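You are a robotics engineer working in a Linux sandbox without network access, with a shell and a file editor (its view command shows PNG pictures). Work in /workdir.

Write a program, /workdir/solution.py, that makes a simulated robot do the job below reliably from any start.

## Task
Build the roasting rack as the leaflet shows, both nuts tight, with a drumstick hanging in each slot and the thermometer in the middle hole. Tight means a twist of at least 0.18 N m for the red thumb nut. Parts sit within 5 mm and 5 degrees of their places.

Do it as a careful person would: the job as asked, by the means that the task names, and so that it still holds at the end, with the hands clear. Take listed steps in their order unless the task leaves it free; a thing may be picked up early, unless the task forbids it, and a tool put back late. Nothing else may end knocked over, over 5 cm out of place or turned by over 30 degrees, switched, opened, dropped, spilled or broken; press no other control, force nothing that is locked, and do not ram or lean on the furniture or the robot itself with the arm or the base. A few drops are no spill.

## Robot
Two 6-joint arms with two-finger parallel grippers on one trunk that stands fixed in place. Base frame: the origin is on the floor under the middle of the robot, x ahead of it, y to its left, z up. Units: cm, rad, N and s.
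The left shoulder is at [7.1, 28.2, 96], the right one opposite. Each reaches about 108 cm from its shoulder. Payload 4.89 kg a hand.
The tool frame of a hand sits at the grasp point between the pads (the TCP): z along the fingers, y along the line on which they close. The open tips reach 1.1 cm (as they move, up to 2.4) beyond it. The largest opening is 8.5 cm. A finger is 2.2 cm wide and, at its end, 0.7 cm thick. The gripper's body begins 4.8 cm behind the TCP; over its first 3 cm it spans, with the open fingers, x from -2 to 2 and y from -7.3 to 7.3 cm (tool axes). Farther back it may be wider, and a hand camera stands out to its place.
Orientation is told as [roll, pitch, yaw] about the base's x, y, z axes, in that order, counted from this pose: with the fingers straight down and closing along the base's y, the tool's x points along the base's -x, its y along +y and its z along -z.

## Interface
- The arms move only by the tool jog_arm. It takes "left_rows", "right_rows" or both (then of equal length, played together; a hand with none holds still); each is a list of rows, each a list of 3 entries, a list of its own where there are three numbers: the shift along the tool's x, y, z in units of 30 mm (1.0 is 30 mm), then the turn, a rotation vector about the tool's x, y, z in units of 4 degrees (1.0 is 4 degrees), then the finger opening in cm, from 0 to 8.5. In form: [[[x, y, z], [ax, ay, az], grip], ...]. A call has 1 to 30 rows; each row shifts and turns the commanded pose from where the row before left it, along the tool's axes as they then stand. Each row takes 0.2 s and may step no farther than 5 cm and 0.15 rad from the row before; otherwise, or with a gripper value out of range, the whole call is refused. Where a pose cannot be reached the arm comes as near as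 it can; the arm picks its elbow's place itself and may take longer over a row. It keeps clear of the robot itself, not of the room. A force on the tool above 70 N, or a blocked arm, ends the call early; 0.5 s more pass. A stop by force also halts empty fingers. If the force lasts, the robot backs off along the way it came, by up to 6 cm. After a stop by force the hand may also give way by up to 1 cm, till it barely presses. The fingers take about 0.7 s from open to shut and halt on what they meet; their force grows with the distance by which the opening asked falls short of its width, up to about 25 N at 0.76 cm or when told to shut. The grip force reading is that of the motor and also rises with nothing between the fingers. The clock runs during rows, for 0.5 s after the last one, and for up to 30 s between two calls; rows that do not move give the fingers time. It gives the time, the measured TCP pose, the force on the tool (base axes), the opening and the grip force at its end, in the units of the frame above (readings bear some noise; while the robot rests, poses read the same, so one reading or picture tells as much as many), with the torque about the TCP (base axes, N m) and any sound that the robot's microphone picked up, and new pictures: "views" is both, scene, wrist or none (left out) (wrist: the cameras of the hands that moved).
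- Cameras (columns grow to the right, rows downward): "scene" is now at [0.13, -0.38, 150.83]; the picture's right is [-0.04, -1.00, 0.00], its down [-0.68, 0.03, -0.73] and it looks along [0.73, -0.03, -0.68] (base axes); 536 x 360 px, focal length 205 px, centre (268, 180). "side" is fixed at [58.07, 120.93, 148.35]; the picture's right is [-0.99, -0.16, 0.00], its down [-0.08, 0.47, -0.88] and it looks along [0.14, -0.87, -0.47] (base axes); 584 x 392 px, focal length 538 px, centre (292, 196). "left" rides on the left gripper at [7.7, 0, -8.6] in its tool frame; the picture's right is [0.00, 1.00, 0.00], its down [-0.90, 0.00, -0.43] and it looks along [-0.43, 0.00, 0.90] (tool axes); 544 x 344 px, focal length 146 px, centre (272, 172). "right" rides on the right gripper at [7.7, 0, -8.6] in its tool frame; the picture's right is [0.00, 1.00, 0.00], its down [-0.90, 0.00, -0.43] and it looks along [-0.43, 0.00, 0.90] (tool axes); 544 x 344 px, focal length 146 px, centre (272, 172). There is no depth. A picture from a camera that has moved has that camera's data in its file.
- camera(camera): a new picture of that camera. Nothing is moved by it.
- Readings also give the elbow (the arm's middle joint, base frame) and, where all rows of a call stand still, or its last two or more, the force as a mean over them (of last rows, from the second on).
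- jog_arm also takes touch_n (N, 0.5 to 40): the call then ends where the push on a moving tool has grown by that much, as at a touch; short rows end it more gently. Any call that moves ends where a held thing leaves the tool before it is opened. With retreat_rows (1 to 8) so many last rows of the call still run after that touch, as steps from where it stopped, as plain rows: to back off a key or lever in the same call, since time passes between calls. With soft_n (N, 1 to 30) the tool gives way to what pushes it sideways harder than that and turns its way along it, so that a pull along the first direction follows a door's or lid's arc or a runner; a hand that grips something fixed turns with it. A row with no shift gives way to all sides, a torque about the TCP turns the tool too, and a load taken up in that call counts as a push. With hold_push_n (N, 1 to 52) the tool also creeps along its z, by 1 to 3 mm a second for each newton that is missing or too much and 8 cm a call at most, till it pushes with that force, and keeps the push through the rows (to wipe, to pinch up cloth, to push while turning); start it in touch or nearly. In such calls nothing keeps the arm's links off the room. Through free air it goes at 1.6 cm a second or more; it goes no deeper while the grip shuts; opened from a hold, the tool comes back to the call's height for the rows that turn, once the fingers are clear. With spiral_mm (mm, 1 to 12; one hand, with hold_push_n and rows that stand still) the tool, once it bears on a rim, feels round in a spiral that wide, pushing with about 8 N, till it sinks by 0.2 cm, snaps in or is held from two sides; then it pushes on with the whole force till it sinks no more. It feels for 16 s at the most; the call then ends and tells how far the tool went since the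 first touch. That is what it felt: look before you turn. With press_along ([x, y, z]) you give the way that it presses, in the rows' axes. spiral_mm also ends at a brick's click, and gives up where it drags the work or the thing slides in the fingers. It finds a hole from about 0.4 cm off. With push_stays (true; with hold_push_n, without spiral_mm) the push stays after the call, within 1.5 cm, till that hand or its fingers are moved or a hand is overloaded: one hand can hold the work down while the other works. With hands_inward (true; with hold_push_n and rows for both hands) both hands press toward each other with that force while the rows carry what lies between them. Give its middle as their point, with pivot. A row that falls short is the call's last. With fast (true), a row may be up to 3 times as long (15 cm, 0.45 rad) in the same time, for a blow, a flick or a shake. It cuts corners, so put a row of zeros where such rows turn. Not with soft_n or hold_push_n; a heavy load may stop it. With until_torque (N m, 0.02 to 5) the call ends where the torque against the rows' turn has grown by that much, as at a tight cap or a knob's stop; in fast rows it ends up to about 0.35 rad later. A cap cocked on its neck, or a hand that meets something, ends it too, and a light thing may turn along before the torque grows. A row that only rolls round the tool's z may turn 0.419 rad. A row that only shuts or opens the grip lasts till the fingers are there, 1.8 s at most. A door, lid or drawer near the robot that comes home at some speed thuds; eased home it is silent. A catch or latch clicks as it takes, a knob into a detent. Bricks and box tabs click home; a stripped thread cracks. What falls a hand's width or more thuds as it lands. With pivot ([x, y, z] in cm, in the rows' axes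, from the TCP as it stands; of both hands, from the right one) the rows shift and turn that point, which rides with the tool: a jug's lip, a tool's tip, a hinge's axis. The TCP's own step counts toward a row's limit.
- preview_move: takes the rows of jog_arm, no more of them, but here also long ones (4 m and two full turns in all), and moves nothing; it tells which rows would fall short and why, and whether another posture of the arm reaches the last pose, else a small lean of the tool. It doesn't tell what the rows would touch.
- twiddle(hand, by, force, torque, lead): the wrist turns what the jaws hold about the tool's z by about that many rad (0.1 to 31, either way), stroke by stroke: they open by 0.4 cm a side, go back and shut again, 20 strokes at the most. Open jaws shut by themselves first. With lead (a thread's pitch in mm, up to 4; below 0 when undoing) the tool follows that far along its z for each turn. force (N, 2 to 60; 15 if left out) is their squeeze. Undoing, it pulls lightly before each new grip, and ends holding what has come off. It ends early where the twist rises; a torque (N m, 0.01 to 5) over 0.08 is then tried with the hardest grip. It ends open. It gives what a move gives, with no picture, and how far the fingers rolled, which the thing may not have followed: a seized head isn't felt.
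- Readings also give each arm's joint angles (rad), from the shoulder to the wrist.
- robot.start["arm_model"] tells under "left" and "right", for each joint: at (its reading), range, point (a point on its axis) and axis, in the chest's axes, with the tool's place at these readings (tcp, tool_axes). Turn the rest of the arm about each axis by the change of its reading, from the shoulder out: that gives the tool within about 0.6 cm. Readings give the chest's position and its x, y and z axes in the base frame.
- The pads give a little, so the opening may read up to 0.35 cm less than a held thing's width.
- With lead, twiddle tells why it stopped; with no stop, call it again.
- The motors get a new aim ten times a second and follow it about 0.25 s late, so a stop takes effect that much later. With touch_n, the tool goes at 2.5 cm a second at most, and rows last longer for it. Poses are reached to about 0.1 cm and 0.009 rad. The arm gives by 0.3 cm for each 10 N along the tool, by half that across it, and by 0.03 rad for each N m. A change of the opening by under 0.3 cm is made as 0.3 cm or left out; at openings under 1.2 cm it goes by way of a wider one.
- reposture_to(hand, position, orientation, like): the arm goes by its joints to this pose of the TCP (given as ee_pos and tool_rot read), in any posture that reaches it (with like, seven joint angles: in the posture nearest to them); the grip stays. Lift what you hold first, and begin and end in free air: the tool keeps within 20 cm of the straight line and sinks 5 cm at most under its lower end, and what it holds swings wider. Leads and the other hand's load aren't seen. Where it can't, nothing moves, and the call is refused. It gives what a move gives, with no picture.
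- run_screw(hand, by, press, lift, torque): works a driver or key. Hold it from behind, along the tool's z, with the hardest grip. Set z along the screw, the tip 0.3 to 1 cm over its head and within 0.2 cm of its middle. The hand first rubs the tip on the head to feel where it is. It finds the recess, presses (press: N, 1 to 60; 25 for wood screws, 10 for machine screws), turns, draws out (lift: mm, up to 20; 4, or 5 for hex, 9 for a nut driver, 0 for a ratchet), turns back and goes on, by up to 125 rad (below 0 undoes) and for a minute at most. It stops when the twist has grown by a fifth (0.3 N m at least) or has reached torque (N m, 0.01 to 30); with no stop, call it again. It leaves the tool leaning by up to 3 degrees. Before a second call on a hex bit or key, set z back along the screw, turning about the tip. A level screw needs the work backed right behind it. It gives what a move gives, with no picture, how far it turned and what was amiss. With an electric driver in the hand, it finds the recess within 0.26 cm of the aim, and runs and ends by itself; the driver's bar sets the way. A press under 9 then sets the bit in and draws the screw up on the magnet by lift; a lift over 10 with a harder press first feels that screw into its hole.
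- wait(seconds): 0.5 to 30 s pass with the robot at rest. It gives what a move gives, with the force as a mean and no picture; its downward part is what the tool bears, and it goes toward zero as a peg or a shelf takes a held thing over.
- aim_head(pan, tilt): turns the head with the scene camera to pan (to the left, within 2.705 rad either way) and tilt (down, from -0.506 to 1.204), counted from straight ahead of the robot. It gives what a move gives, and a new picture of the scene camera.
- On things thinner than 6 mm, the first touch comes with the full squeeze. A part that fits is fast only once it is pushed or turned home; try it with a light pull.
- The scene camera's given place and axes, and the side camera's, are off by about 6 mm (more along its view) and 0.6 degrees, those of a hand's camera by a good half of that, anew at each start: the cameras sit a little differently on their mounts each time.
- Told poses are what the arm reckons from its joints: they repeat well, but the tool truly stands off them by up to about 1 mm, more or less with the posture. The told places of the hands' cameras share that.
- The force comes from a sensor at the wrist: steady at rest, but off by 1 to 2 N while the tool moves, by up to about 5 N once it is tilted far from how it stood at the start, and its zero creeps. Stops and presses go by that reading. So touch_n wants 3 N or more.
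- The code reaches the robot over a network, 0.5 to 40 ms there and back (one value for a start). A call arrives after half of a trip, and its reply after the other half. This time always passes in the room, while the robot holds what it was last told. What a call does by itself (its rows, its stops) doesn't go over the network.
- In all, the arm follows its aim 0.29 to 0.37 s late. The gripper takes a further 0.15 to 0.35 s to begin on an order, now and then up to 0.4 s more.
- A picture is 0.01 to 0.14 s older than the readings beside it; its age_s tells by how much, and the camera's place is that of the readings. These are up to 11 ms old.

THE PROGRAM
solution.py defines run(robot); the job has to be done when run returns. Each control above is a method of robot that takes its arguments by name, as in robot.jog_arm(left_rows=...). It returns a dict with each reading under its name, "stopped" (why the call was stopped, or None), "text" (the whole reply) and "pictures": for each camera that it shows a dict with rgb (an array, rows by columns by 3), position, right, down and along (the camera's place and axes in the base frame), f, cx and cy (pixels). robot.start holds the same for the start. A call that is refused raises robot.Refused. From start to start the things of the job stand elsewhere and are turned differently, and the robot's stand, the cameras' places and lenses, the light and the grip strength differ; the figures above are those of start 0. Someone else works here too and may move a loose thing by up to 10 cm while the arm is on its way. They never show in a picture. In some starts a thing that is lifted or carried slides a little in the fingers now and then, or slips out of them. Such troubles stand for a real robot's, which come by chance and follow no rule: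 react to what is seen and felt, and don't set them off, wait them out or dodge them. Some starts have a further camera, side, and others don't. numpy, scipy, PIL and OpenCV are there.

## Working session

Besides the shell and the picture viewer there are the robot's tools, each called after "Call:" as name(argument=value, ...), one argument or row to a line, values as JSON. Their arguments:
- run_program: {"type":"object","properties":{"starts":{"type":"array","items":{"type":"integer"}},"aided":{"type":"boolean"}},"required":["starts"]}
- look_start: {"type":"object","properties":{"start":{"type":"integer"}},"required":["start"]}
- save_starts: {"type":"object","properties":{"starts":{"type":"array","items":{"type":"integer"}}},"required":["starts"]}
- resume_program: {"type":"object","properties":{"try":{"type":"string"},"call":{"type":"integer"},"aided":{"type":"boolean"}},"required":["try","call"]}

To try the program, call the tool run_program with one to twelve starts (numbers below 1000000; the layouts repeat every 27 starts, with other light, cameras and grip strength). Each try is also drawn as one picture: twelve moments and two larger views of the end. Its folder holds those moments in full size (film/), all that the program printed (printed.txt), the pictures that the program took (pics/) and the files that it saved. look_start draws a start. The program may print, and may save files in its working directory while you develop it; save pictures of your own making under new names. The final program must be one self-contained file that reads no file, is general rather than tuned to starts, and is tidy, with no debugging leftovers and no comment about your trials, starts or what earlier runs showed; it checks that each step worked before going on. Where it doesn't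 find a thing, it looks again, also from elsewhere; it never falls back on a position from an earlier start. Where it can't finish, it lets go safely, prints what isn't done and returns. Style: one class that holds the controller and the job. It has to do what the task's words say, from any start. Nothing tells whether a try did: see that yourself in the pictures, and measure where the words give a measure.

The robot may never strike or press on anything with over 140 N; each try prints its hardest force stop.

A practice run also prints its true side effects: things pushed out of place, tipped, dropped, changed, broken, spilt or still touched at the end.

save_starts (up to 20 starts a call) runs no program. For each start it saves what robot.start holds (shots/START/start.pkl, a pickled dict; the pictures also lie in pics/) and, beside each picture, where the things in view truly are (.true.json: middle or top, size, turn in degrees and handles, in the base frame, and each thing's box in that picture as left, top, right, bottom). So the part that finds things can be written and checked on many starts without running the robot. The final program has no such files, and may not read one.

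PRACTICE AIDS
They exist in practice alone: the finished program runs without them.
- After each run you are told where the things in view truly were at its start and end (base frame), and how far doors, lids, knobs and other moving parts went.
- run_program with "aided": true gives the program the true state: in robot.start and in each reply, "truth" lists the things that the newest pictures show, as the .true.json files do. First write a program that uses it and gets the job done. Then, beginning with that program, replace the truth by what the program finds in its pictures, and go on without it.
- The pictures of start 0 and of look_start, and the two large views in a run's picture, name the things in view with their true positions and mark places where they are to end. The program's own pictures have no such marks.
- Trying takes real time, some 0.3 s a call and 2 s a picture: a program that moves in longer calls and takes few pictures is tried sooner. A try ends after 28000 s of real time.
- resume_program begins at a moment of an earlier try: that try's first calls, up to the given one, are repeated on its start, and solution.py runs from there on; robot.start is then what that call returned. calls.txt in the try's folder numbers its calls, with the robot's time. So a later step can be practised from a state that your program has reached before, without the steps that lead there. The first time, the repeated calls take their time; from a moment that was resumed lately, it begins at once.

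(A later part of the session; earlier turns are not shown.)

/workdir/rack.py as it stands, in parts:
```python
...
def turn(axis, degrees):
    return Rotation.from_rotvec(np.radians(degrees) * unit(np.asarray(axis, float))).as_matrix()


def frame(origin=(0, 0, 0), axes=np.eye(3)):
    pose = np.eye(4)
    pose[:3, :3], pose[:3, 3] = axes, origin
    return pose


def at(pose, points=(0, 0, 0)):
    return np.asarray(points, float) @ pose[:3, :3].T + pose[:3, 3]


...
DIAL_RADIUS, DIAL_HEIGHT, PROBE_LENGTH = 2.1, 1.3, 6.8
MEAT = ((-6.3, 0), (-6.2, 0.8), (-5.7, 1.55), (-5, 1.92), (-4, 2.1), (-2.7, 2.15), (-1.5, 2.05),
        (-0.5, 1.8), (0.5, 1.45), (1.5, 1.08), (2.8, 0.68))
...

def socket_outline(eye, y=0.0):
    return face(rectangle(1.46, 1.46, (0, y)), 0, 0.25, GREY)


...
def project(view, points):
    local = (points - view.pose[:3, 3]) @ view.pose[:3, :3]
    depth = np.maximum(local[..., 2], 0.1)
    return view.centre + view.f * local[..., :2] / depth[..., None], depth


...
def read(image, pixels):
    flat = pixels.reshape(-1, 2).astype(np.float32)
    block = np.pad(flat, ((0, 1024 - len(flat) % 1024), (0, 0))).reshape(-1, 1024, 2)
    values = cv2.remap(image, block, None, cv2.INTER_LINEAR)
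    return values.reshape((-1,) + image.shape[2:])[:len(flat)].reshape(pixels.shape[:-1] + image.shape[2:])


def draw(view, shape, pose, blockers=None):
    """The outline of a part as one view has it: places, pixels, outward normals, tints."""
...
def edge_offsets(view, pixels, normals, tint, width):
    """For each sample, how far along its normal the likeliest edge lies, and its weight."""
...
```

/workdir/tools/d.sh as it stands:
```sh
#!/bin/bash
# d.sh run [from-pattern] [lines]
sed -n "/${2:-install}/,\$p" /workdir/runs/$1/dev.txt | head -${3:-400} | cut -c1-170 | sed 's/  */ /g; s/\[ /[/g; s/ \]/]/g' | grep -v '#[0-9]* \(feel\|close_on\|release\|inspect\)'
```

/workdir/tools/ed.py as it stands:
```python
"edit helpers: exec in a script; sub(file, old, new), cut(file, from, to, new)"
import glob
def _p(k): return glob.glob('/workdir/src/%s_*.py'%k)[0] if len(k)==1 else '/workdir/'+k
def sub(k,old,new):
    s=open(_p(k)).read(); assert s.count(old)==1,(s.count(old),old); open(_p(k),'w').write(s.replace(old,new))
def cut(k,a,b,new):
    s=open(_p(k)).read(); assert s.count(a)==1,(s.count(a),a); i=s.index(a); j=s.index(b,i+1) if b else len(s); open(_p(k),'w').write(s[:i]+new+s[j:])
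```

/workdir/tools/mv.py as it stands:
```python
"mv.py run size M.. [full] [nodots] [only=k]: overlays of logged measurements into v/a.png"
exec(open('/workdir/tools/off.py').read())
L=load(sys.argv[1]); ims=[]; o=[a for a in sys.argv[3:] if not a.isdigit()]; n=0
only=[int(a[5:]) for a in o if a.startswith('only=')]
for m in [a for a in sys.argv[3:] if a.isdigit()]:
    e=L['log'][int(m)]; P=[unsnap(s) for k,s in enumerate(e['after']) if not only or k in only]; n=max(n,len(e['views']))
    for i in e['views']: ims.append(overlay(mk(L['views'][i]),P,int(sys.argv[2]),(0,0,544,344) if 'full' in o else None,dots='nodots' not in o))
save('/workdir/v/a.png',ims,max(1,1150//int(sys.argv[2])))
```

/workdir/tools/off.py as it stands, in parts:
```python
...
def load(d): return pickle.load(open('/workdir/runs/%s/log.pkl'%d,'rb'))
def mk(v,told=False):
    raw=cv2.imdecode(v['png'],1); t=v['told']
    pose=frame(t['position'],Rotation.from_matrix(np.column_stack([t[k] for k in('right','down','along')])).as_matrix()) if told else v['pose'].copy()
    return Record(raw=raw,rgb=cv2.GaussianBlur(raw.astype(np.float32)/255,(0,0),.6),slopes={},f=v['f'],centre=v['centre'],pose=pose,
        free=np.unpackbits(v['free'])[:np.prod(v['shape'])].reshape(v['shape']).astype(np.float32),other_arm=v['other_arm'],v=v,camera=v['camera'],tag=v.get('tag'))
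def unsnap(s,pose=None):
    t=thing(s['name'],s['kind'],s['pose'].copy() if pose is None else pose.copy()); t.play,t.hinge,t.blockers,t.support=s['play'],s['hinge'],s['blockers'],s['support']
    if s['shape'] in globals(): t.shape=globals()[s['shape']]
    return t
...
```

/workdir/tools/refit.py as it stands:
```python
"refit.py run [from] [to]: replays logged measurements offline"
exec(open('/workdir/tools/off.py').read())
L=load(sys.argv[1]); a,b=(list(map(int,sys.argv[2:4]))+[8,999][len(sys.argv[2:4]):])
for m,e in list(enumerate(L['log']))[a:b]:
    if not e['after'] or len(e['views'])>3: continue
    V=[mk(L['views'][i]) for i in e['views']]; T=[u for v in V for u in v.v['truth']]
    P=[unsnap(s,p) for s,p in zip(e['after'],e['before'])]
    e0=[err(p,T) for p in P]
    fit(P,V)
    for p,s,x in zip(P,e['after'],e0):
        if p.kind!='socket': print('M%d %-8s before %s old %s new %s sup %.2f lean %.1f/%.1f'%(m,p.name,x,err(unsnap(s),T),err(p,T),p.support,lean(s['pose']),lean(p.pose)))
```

View /workdir/v/a.png

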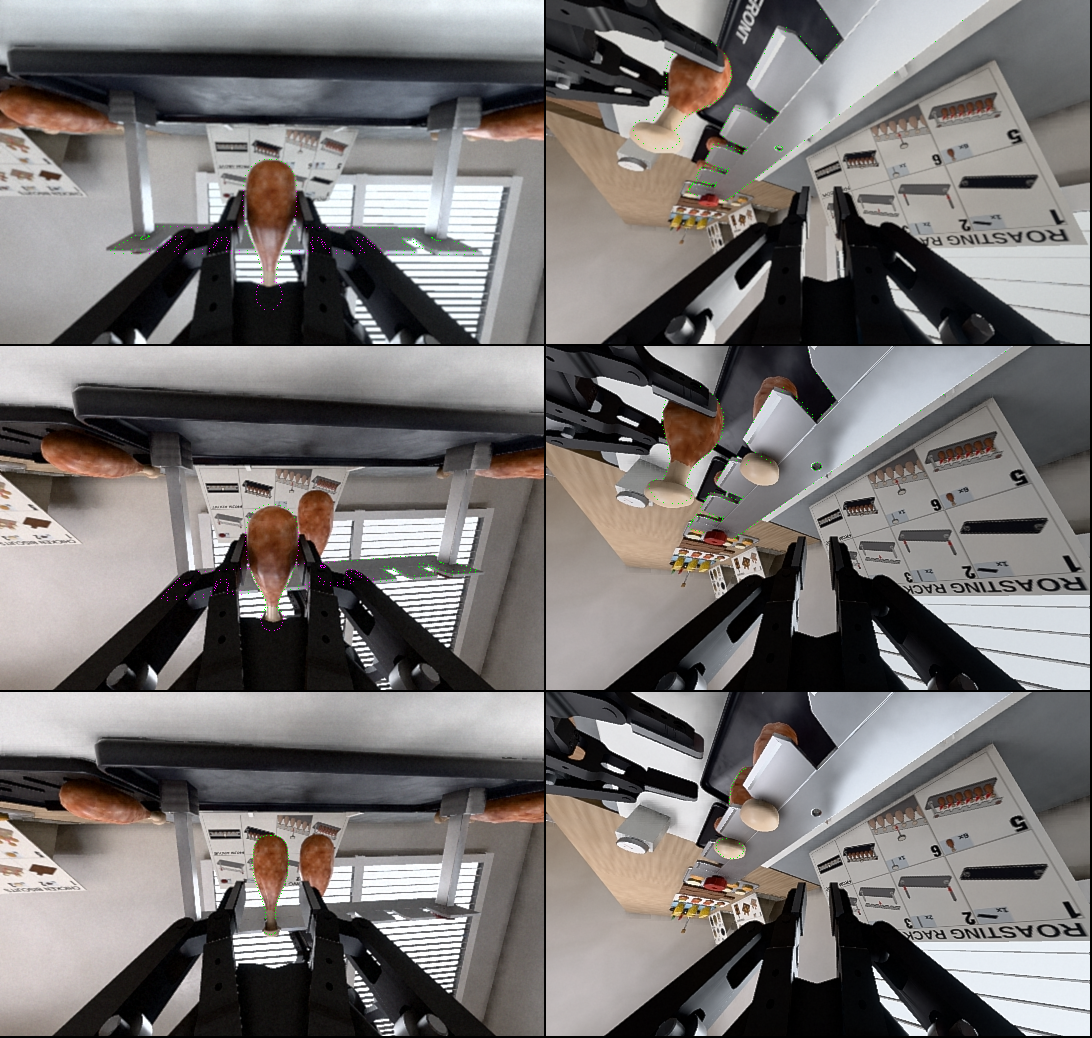

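```bash
cd /workdir && sed -n '334,352p' runs/026_start26/calls.txt | cut -c1-200; echo; tools/d.sh 026_start5 'install the right nut' 22; echo; tools/d.sh 026_start5 'install the drumstick in slot 1' 40; echo;  tools/d.sh 026_start14 'install the right nut' 26
```

```text
334 835.6 s jog_arm
335 836.6 s wait
336 837.7 s jog_arm
337 838.7 s wait
338 840.0 s jog_arm
339 841.0 s wait
340 842.9 s jog_arm
341 843.9 s wait
342 844.9 s wait
343 846.4 s jog_arm
344 847.4 s wait
345 848.7 s jog_arm
346 849.7 s wait
347 851.0 s jog_arm
348 852.0 s wait
349 853.0 s jog_arm
350 854.0 s wait
351 855.0 s wait
352 856.0 s wait

 210.9 #140 install the right nut
 210.9 #140 take right nut 1
 218.3 M23 nut 1 sup 0.54 at [71.5 -25.06 76.23] lean 0.0/0 E[0.1 0.04 0.03] mv 0.02
 220.2 M24 nut 1 sup 0.56 at [71.44 -25.06 76.23] lean 0.0/0 E[0.04 0.04 0.03] mv 0.05
 222.8 -> False short [0.02 -0.03 -0.03] p [71.42, -25.03, 78.11] F [-0.2, 0.0, 0.3] T [-0.04, -0.04, 0.02] gap 4.35/0.1
 225.7 -> p [71.42, -25.03, 78.12] F [-0.1, 0.1, 0.7] T [-0.06, -0.02, 0.02] gap 2.6/43.8
 227.3 #151 align right the right nut
 227.3 #152 jog_arm STOP stopped in row 3 (right hand): the held thing left the tool; the commanded pose is now the measured one
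 228.4 !!! the nut 1 slipped out of the fingers
 228.4 #152 find_again nut 1
 257.8 search nut 4.1s 1
 257.8 S25 nut sup 0.56 at [71.81 -24.96 76.26] lean 3.1/0 E[0.11 0.04 0.06]
 274.4 M26 nut 1 sup 0.50 at [71.72 -24.94 76.18] lean 0.8/0 E[0.02 0.06 -0.02] mv 0.11
 274.4 #181 take right nut 1
 277.6 M27 nut 1 sup 0.62 at [71.82 -24.97 76.18] lean 0.0/0 E[0.12 0.03 -0.02] mv 0.10
 279.5 M28 nut 1 sup 0.57 at [71.76 -24.94 76.17] lean 0.0/0 E[0.06 0.06 -0.03] mv 0.07
 282.2 -> False short [-0.05 0.01 -0.02] p [71.81, -24.95, 78.04] F [0.1, -0.1, 0.2] T [0.01, -0.01, 0.03] gap 4.45/0.0
 284.6 -> p [71.8, -24.95, 78.04] F [0.2, -0.2, 0.8] T [0.01, -0.02, 0.03] gap 2.52/43.6

 852.7 #366 install the drumstick in slot 1
 852.7 #366 take right drumstick 4
 861.7 M61 drumstick 4 sup 0.57 at [92.02 -30.78 77.94] lean 90.0/90 E[0.02 0.02 0.04] mv 0.10
 863.6 M62 drumstick 4 sup 0.51 at [91.97 -30.77 77.93] lean 90.2/90 E[-0.03 0.03 0.03] mv 0.06
 866.5 -> False short [-0.02 0.07 0.01] p [89.82, -31.02, 78.8] F [-0.4, -0.9, 0.7] T [0.07, -0.09, -0.02] gap 5.47/0.0
 870.9 -> p [89.82, -31.02, 78.82] F [-0.4, -0.6, 1.2] T [0.04, -0.1, -0.02] gap 4.15/5.3
 872.7 #380 align right the drumstick in slot 1
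 885.6 S63 rail sup 0.36 at [88.92 -3.86 92.44] lean 0.6/0 E[0.02 0.04 -0.06]
 885.6 M64 drumstick 4 sup 0.28 at [82.35 -18.04 88.73] lean 7.0/6 E[-0.05 0.06 -0.17] mv 0.10
 885.6 M64 rail sup 0.39 at [88.94 -3.85 92.4] lean 0.7/0 E[0.04 0.05 -0.1] mv 0.04
 889.2 S65 rail sup 0.37 at [88.91 -3.85 92.4] lean 0.7/0 E[0.01 0.05 -0.1]
 889.2 M66 drumstick 4 sup 0.30 at [83.42 -17.93 88.81] lean 6.0/5 E[-0.08 0.07 -0.19] mv 0.06
 889.2 M66 rail sup 0.40 at [88.89 -3.85 92.42] lean 0.8/0 E[-0.01 0.05 -0.08] mv 0.04
 893.5 -> False short [0.04 -0.06 -0.12] p [86.58, -18.02, 87.02] F [-0.5, 0.7, -0.9] T [0.05, -0.07, -0.11] gap 4.15/5.7
 896.5 -> False short [0.04 -0.06 -0.08] p [86.38, -18.02, 85.78] F [0.5, 0.8, 1.2] T [0.04, 0.05, -0.08] gap 4.15/5.4
 902.4 S67 rail sup 0.38 at [88.88 -3.85 92.42] lean 0.8/0 E[-0.02 0.05 -0.08]
 902.4 M68 drumstick 4 sup 0.35 at [87.07 -17.92 87.83] lean 2.5/2 E[0.17 0.08 0.03] mv 0.87
 902.4 !!! the drumstick 4 does not sit right
 902.4 #403 take right drumstick 4
 907.8 M69 drumstick 4 sup 0.33 at [86.67 -17.96 87.85] lean 2.5/2 E[-0.23 0.04 0.05] mv 0.40
 909.9 M70 drumstick 4 sup 0.26 at [86.42 -18.03 87.82] lean 2.6/2 E[-0.48 -0.03 0.02] mv 0.26
 912.7 -> False short [0.01 -0.09 -0.07] p [85.54, -18.11, 85.92] F [0.3, -0.1, -0.1] T [0.08, -0.05, 0.02] gap 5.53/0.1
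 925.3 -> p [85.53, -18.11, 85.93] F [0.2, -0.2, 0.0] T [0.07, -0.06, 0.02] gap 4.2/3.9
 925.3 #424 jog_arm STOP stopped in row 6 (right hand): the held thing left the tool; the commanded pose is now the measured one
 926.9 #424 align right the drumstick in slot 1
 931.5 S71 rail sup 0.41 at [88.93 -3.81 92.42] lean 0.8/0 E[0.03 0.09 -0.18]
 931.5 M72 drumstick 4 sup 0.07 at [82.92 -17.99 88.81] lean 0.1/4 E[-0.48 -0.09 1.81] mv 0.00
 931.5 M72 rail sup 0.44 at [88.91 -3.82 92.44] lean 1.0/0 E[0.01 0.08 -0.16] mv 0.03
 931.5 !!! the drumstick 4 or its place does not show
 931.5 #430 align right the drumstick in slot 1
 933.1 !!! the drumstick 4 slipped out of the fingers
 933.1 #431 find_again drumstick 4

 231.9 #150 install the right nut
 231.9 #150 take right nut 2
 236.6 M23 nut 2 sup 0.42 at [71.06 -25.49 76.27] lean 0.0/0 E[0.06 0.01 0.07] mv 0.03
 238.5 M24 nut 2 sup 0.42 at [71.05 -25.51 76.27] lean 0.0/0 E[0.05 -0.01 0.07] mv 0.02
 241.5 -> False short [-0.04 -0.01 0.07] p [71.09, -25.5, 78.05] F [-0.4, -1.3, 0.4] T [0.17, -0.05, 0.0] gap 4.45/0.0
 244.0 -> p [71.09, -25.5, 78.05] F [0.1, -0.8, 0.7] T [0.1, 0.0, 0.01] gap 2.48/33.7
 245.7 #161 align right the right nut
 259.3 S25 rail sup 0.42 at [89.44 5.99 92.44] lean 1.3/0 E[0.24 -0.01 -0.06]
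 259.3 M26 nut 2 sup 0.40 at [89.12 -12.65 95.8] lean 3.1/4 E[-0.08 -0.05 0.1] mv 0.09
 259.3 M26 rail sup 0.47 at [89.35 5.93 92.52] lean 1.0/0 E[0.15 -0.07 0.02] mv 0.14
 262.9 S27 rail sup 0.48 at [89.33 5.96 92.52] lean 1.0/0 E[0.13 -0.04 0.02]
 262.9 M28 nut 2 sup 0.43 at [89.4 -12.74 94.95] lean 2.4/3 E[-0.1 -0.04 0.15] mv 0.05
 262.9 M28 rail sup 0.50 at [89.29 5.93 92.56] lean 0.8/0 E[0.09 -0.07 0.06] mv 0.07
 268.1 #175 start_thread right
 271.3 -> True short [0.05 0.03 -1.03] p [89.32, -12.76, 96.09] F [0.9, -0.7, 1.5] T [0.09, 0.14, 0.01] gap 2.48/33.3
 284.3 #182 start_thread right
 287.7 -> True short [-0.01 0.04 -1.01] p [89.51, -12.77, 96.07] F [0.3, -0.5, 1.3] T [0.05, 0.06, 0.02] gap 2.43/33.4
 300.7 #189 start_thread right
 303.9 -> True short [-0.01 0.06 -0.97] p [89.38, -12.66, 96.03] F [0.1, -0.5, 1.9] T [0.04, 0.07, 0.01] gap 2.43/34.4
 315.0 #198 tighten right
 315.0 #199 twiddle STOP the grip shut on nothing
```

View /workdir/runs/026_start26/film.png

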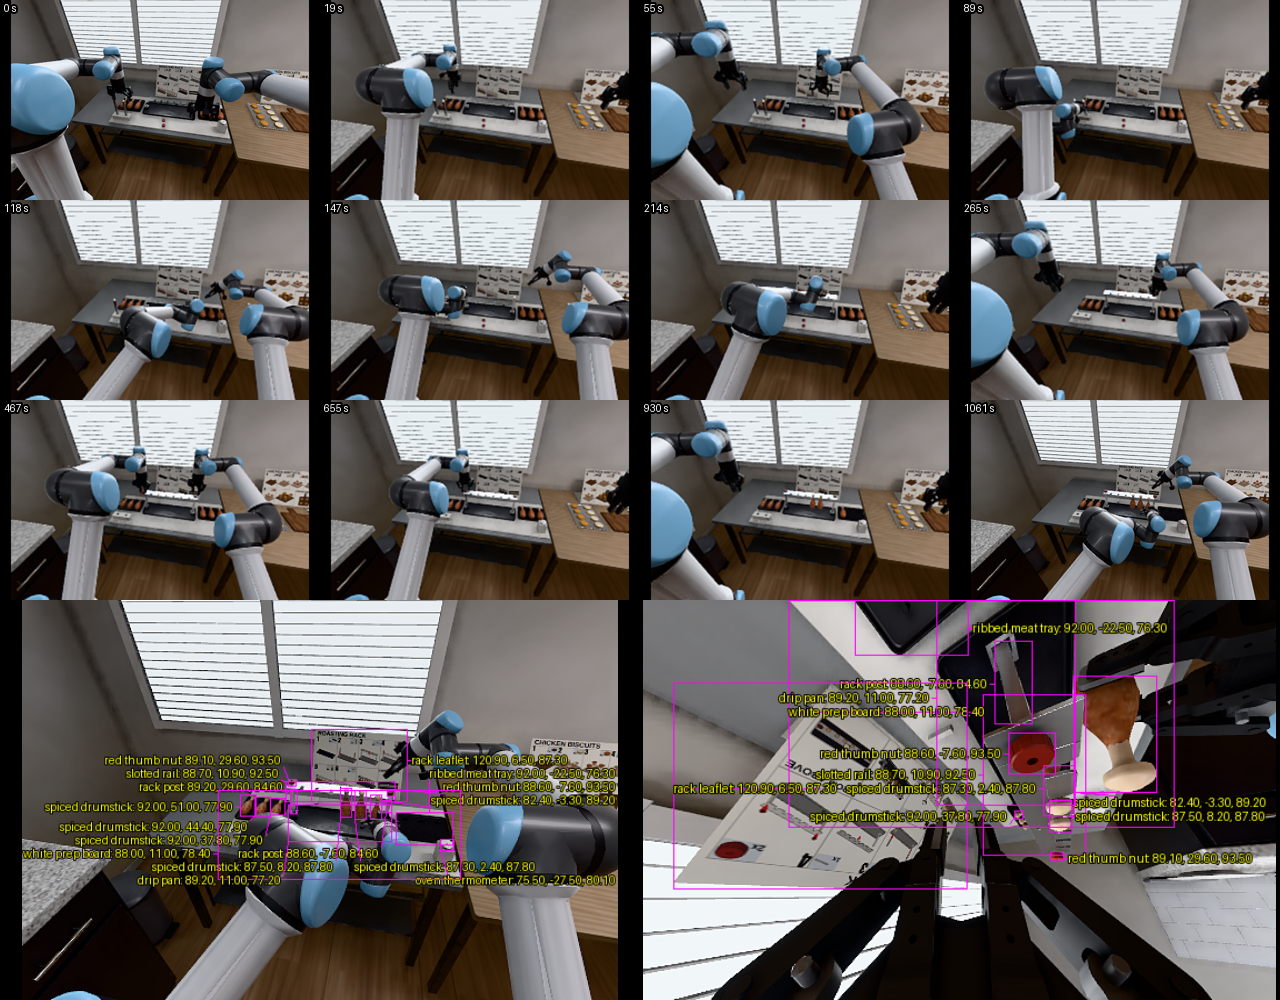

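```bash
cd /workdir && cat > tools/prof.py <<'EOF'
exec(open('/workdir/tools/off.py').read())
R=[]
for d in sorted(glob.glob('runs/02[56]_*')):
    L=load(d[5:])
    for e in L['log']:
        if len(e['views'])>2 or not e['after'] or e['after'][0]['kind']!='drumstick': continue
        s=e['after'][0]
        for i in e['views']:
            v=mk(L['views'][i]); T=[u for u in v.v['truth'] if 'drum' in u['name']]
            if not T: continue
            u=min(T,key=lambda u:norm(u['centre']-at(s['pose'])))
            if norm(u['centre']-at(s['pose']))>1: continue
            ly=u['tilt']>80
            ax=turn(Y,90) if ly else (np.eye(3) if u['tilt']<1 else s['pose'][:3,:3])
            P=frame(u['centre'],ax); pts,px,nr,ti=draw(v,drumstick_outline,P,s['blockers']); ok=read(v.free,px)>.9
            o,w=edge_offsets(v,px,nr,ti,2.); dep=project(v,pts)[1]; loc=at(inv(P),pts)
            R+=[(ly,z,a*b/v.f,c) for z,a,b,c,k in zip(loc[:,2],o,dep,w,ok) if k]
R=np.array(R)
for z in np.arange(-6.4,6.4,.5):
    out='%5.1f'%(z+.25)
    for ly in (1,0):
        r=R[(R[:,0]==ly)&(R[:,1]>=z)&(R[:,1]<z+.5)]
        out+='   n %4d off %+.2f w %.2f'%(len(r),np.average(r[:,2],weights=r[:,3]+1e-6) if len(r) else 0,r[:,3].mean() if len(r) else 0)
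    print(out)
EOF
python tools/prof.py; python tools/mv.py 026_start26 560 49 53 55 only=0
```

```text
 -6.2   n  165 off +0.07 w 0.49   n  304 off +0.01 w 0.52
 -5.7   n   95 off +0.09 w 0.44   n  244 off +0.00 w 0.37
 -5.2   n   68 off +0.09 w 0.48   n  228 off -0.03 w 0.46
 -4.7   n   55 off +0.07 w 0.52   n  159 off -0.04 w 0.46
 -4.2   n   55 off +0.04 w 0.55   n   85 off -0.06 w 0.50
 -3.7   n   61 off +0.03 w 0.52   n   74 off -0.10 w 0.51
 -3.2   n   66 off +0.01 w 0.49   n   71 off -0.14 w 0.42
 -2.7   n   74 off +0.01 w 0.45   n   83 off -0.15 w 0.37
 -2.2   n   70 off +0.04 w 0.43   n  108 off -0.12 w 0.40
 -1.7   n   70 off +0.05 w 0.45   n  127 off -0.11 w 0.41
 -1.2   n   70 off +0.02 w 0.43   n  150 off -0.13 w 0.34
 -0.7   n   72 off +0.01 w 0.43   n  180 off -0.12 w 0.32
 -0.2   n   82 off +0.00 w 0.42   n  245 off -0.11 w 0.33
  0.3   n   66 off -0.01 w 0.44   n  186 off -0.11 w 0.37
  0.8   n   78 off -0.02 w 0.47   n  200 off -0.13 w 0.38
  1.3   n   80 off -0.04 w 0.43   n  229 off -0.16 w 0.34
  1.8   n   66 off -0.03 w 0.44   n  181 off -0.16 w 0.35
  2.3   n   72 off -0.01 w 0.45   n  172 off -0.13 w 0.35
  2.8   n   80 off +0.02 w 0.55   n  241 off -0.05 w 0.48
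  3.3   n   48 off -0.01 w 0.68   n  139 off -0.03 w 0.54
  3.8   n   46 off -0.03 w 0.71   n  108 off -0.02 w 0.50
  4.3   n   43 off -0.03 w 0.76   n  108 off +0.00 w 0.54
  4.8   n  100 off +0.03 w 0.50   n  178 off +0.09 w 0.39
  5.3   n  174 off +0.07 w 0.66   n  333 off +0.03 w 0.41
  5.8   n  131 off +0.12 w 0.49   n  264 off +0.09 w 0.43
  6.3   n   10 off -0.04 w 0.50   n   86 off +0.07 w 0.56
```

View /workdir/v/a.png

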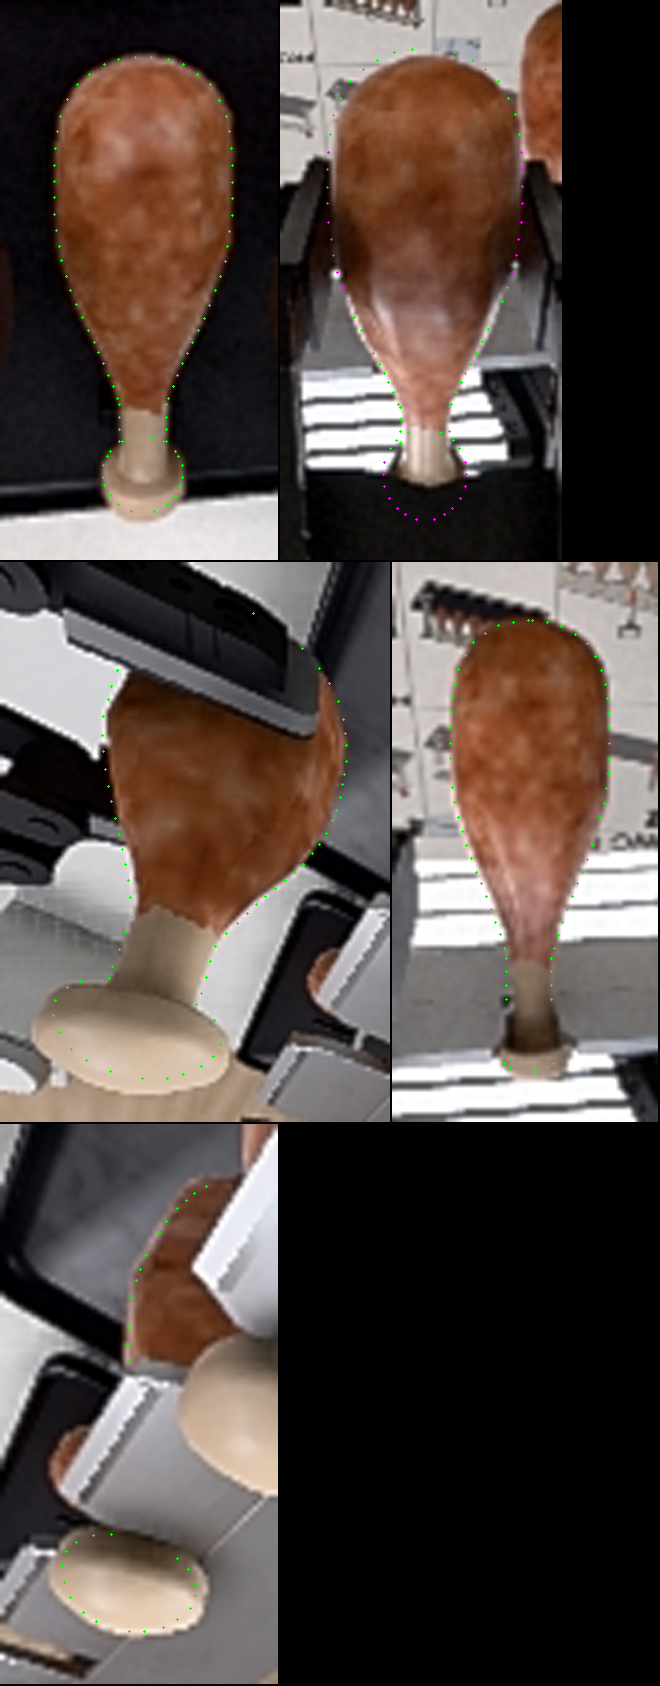

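```bash
cd /workdir && python - <<'EOF'
exec(open('/workdir/tools/ed.py').read())
cut('c','MEAT = ((','\n\ndef socket_outline','''MEAT = ((-6.33, 0), (-6.24, 0.8), (-5.73, 1.58), (-5, 1.94), (-4, 2.09), (-2.7, 2.09), (-1.5, 2.0),
        (-0.5, 1.75), (0.5, 1.39), (1.5, 1.0), (2.8, 0.64))
BONE = ((3.0, 0.62), (4.7, 0.62))
KNUCKLE = ((4.9, 0.8), (5.02, 1.08), (5.25, 1.22), (5.6, 1.23), (6.0, 0.97), (6.3, 0.45), (6.37, 0))
''')
EOF
for r in 026_start26 026_start5 026_start3; do python tools/refit.py $r 40 70 | grep drum | sed 's/  */ /g; s/\[ /[/g; s/ \]/]/g; s/drumstick //'; done
```

```text
M40 6 before [-0.06 -0.04 0.08] old [-0.12 -0.02 0.1] new [-0.08 -0.03 0.09] sup 0.54 lean 89.6/89.8
M41 6 before [-0.12 -0.02 0.1] old [-0.22 0.02 0.1] new [-0.14 0.02 0.11] sup 0.49 lean 89.7/89.6
M43 6 before [-0.13 0.01 -0.12] old [-0.1 -0.04 -0.27] new [-0.06 -0.03 -0.09] sup 0.33 lean 9.4/9.3
M45 6 before [-0.15 -0.04 -0.33] old [-0.09 -0.07 -0.28] new [-0.07 -0.07 -0.12] sup 0.34 lean 9.0/8.8
M47 6 before [0.1 -0.05 -0.06] old [0.2 -0.08 -0.02] new [0.13 -0.07 -0.03] sup 0.43 lean 2.0/1.4
M48 5 before [-0.05 -0.05 0.06] old [-0.15 -0.01 0.08] new [-0.1 -0.01 0.07] sup 0.54 lean 89.8/89.9
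M49 5 before [-0.15 -0.01 0.08] old [-0.22 -0.03 0.08] new [-0.15 -0.03 0.09] sup 0.52 lean 89.7/89.7
M51 5 before [-0.19 0.01 -0.21] old [-0.09 -0.08 -0.34] new [-0.05 -0.06 -0.1] sup 0.35 lean 6.6/6.3
M53 5 before [-0.02 -0.06 -0.27] old [0. -0.05 -0.24] new [0.04 -0.02 -0.04] sup 0.34 lean 8.6/9.1
M55 5 before [0.18 0.12 -0.02] old [0.16 0. -0.07] new [0.1 0.02 -0.05] sup 0.44 lean 1.8/1.6
M56 3 before [-0.02 -0.05 0.04] old [-0.18 -0.02 0.05] new [-0.11 -0.03 0.05] sup 0.54 lean 90.0/90.0
M57 3 before [-0.18 -0.02 0.05] old [-0.21 -0.06 0.05] new [-0.13 -0.05 0.07] sup 0.53 lean 89.9/89.8
M59 3 before [-0.04 -0.02 0.07] old [-0.18 -0.01 -0.01] new [-0.08 -0.02 -0.02] sup 0.46 lean 88.4/89.4
M60 3 before [-0.18 -0.01 -0.01] old [-0.14 -0.02 -0.01] new [-0.09 -0.02 -0.01] sup 0.54 lean 88.3/88.5
M61 3 before [-0.14 -0.02 -0.01] old [-0.22 -0.03 -0.01] new [-0.16 -0.02 -0.] sup 0.54 lean 88.3/88.3
M63 3 before [0.02 0.05 -0.22] old [0.02 0.05 -0.22] new [0.04 0.01 -0.1] sup 0.33 lean 5.6/7.6
M65 3 before [-0.05 0.06 -0.13] old [-0.05 0.06 -0.13] new [-0.02 -0.01 0.] sup 0.35 lean 6.1/8.1
M67 3 before [-0.05 0.06 -0.13] old [-0.05 0.06 -0.13] new [-0.02 -0.02 0.01] sup 0.34 lean 6.1/8.0
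M68 3 before [0.4 0.42 0.24] old [0.01 0.22 0.23] new [0. 0.07 0.23] sup 0.40 lean 90.1/90.1
M69 3 before [0.01 0.22 0.23] old [0.01 0.45 0.21] new [-0. 0.11 0.22] sup 0.33 lean 90.2/90.2
M45 5 before [0.11 0.03 0.06] old [0. 0.02 0.06] new [0.07 0.02 0.06] sup 0.61 lean 90.0/90.0
M46 5 before [0. 0.02 0.06] old [-0.01 0.02 0.06] new [0.06 0.02 0.07] sup 0.56 lean 89.9/89.9
M48 5 before [-0.07 -0.02 -0.02] old [-0.05 0.02 -0.2] new [-0.03 0.01 -0.08] sup 0.37 lean 10.0/9.6
M50 5 before [-0.09 0.07 -0.19] old [-0.11 0.06 -0.13] new [-0.07 0.03 -0.03] sup 0.35 lean 9.8/9.6
M52 5 before [0.03 0.04 -0.12] old [0.02 0.09 0.] new [0.03 0.03 -0.01] sup 0.43 lean 2.0/1.3
M53 6 before [0.08 0.02 0.07] old [0.04 0.05 0.07] new [0.1 0.05 0.07] sup 0.58 lean 89.9/89.9
M54 6 before [0.04 0.05 0.07] old [0. 0.06 0.07] new [0.07 0.06 0.08] sup 0.52 lean 89.9/89.9
M56 6 before [-0.37 0.04 0.09] old [-0.13 0.1 -0.1] new [-0.11 0.09 0.02] sup 0.39 lean 7.7/7.7
M58 6 before [-0.11 0.03 -0.17] old [-0.07 0.04 -0.11] new [-0.1 0.05 -0.05] sup 0.37 lean 9.9/9.3
M60 6 before [0.12 0.16 -0.03] old [0.11 0.14 0.06] new [0.06 0.13 0.05] sup 0.44 lean 0.2/1.1
M61 4 before [0.12 0.03 0.04] old [0.02 0.02 0.04] new [0.1 0.02 0.05] sup 0.59 lean 90.0/90.0
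M62 4 before [0.02 0.02 0.04] old [-0.03 0.03 0.03] new [0.06 0.03 0.05] sup 0.55 lean 90.2/90.0
M64 4 before [-0. 0.01 -0.1] old [-0.05 0.06 -0.17] new [-0.03 0.05 -0.04] sup 0.33 lean 7.0/6.6
M66 4 before [-0.04 0.11 -0.16] old [-0.08 0.07 -0.19] new [-0.06 0.08 -0.01] sup 0.36 lean 6.0/5.5
M68 4 before [1.05 0.05 0.03] old [0.17 0.08 0.03] new [0.43 0.08 0.08] sup 0.31 lean 2.5/4.5
M69 4 before [0.17 0.08 0.03] old [-0.23 0.04 0.05] new [-0.04 0.05 0.05] sup 0.37 lean 2.5/2.3
M40 5 before [-0.08 0.06 0.03] old [-0.08 0.03 0.04] new [-0.02 0.03 0.04] sup 0.43 lean 90.1/90.1
M41 5 before [-0.08 0.03 0.04] old [-0.11 0.06 0.04] new [-0.04 0.06 0.05] sup 0.40 lean 90.1/90.1
M43 5 before [-0.18 0.04 -0.17] old [-0.18 0.04 -0.17] new [-0.05 0.07 -0.06] sup 0.29 lean 0.4/0.3
M45 5 before [-0.19 0.02 -0.2] old [-0.19 0.02 -0.2] new [-0.02 0.04 -0.09] sup 0.29 lean 0.2/0.5
M47 5 before [-0.18 0.01 -0.22] old [-0.18 0.01 -0.22] new [-0.02 0.03 -0.11] sup 0.32 lean 0.2/0.4
M48 5 before [0.2 0.14 0.09] old [0.02 -0.01 0.09] new [0.02 -0.05 0.09] sup 0.55 lean 89.9/90.0
M49 5 before [0.02 -0.01 0.09] old [0.01 0.04 0.08] new [0.01 -0.04 0.09] sup 0.55 lean 90.0/90.0
M51 5 before [-0.13 0.02 -0.13] old [-0.13 0.02 -0.13] new [-0.05 -0.06 -0.07] sup 0.28 lean 0.2/0.8
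M53 5 before [-0.16 -0. -0.05] old [-0.16 -0. -0.05] new [-0.09 -0.04 -0.] sup 0.26 lean 0.4/0.2
M55 5 before [-0.09 0.01 -0.03] old [-0.09 0.01 -0.03] new [-0.02 -0.04 -0.01] sup 0.26 lean 0.1/0.7
```

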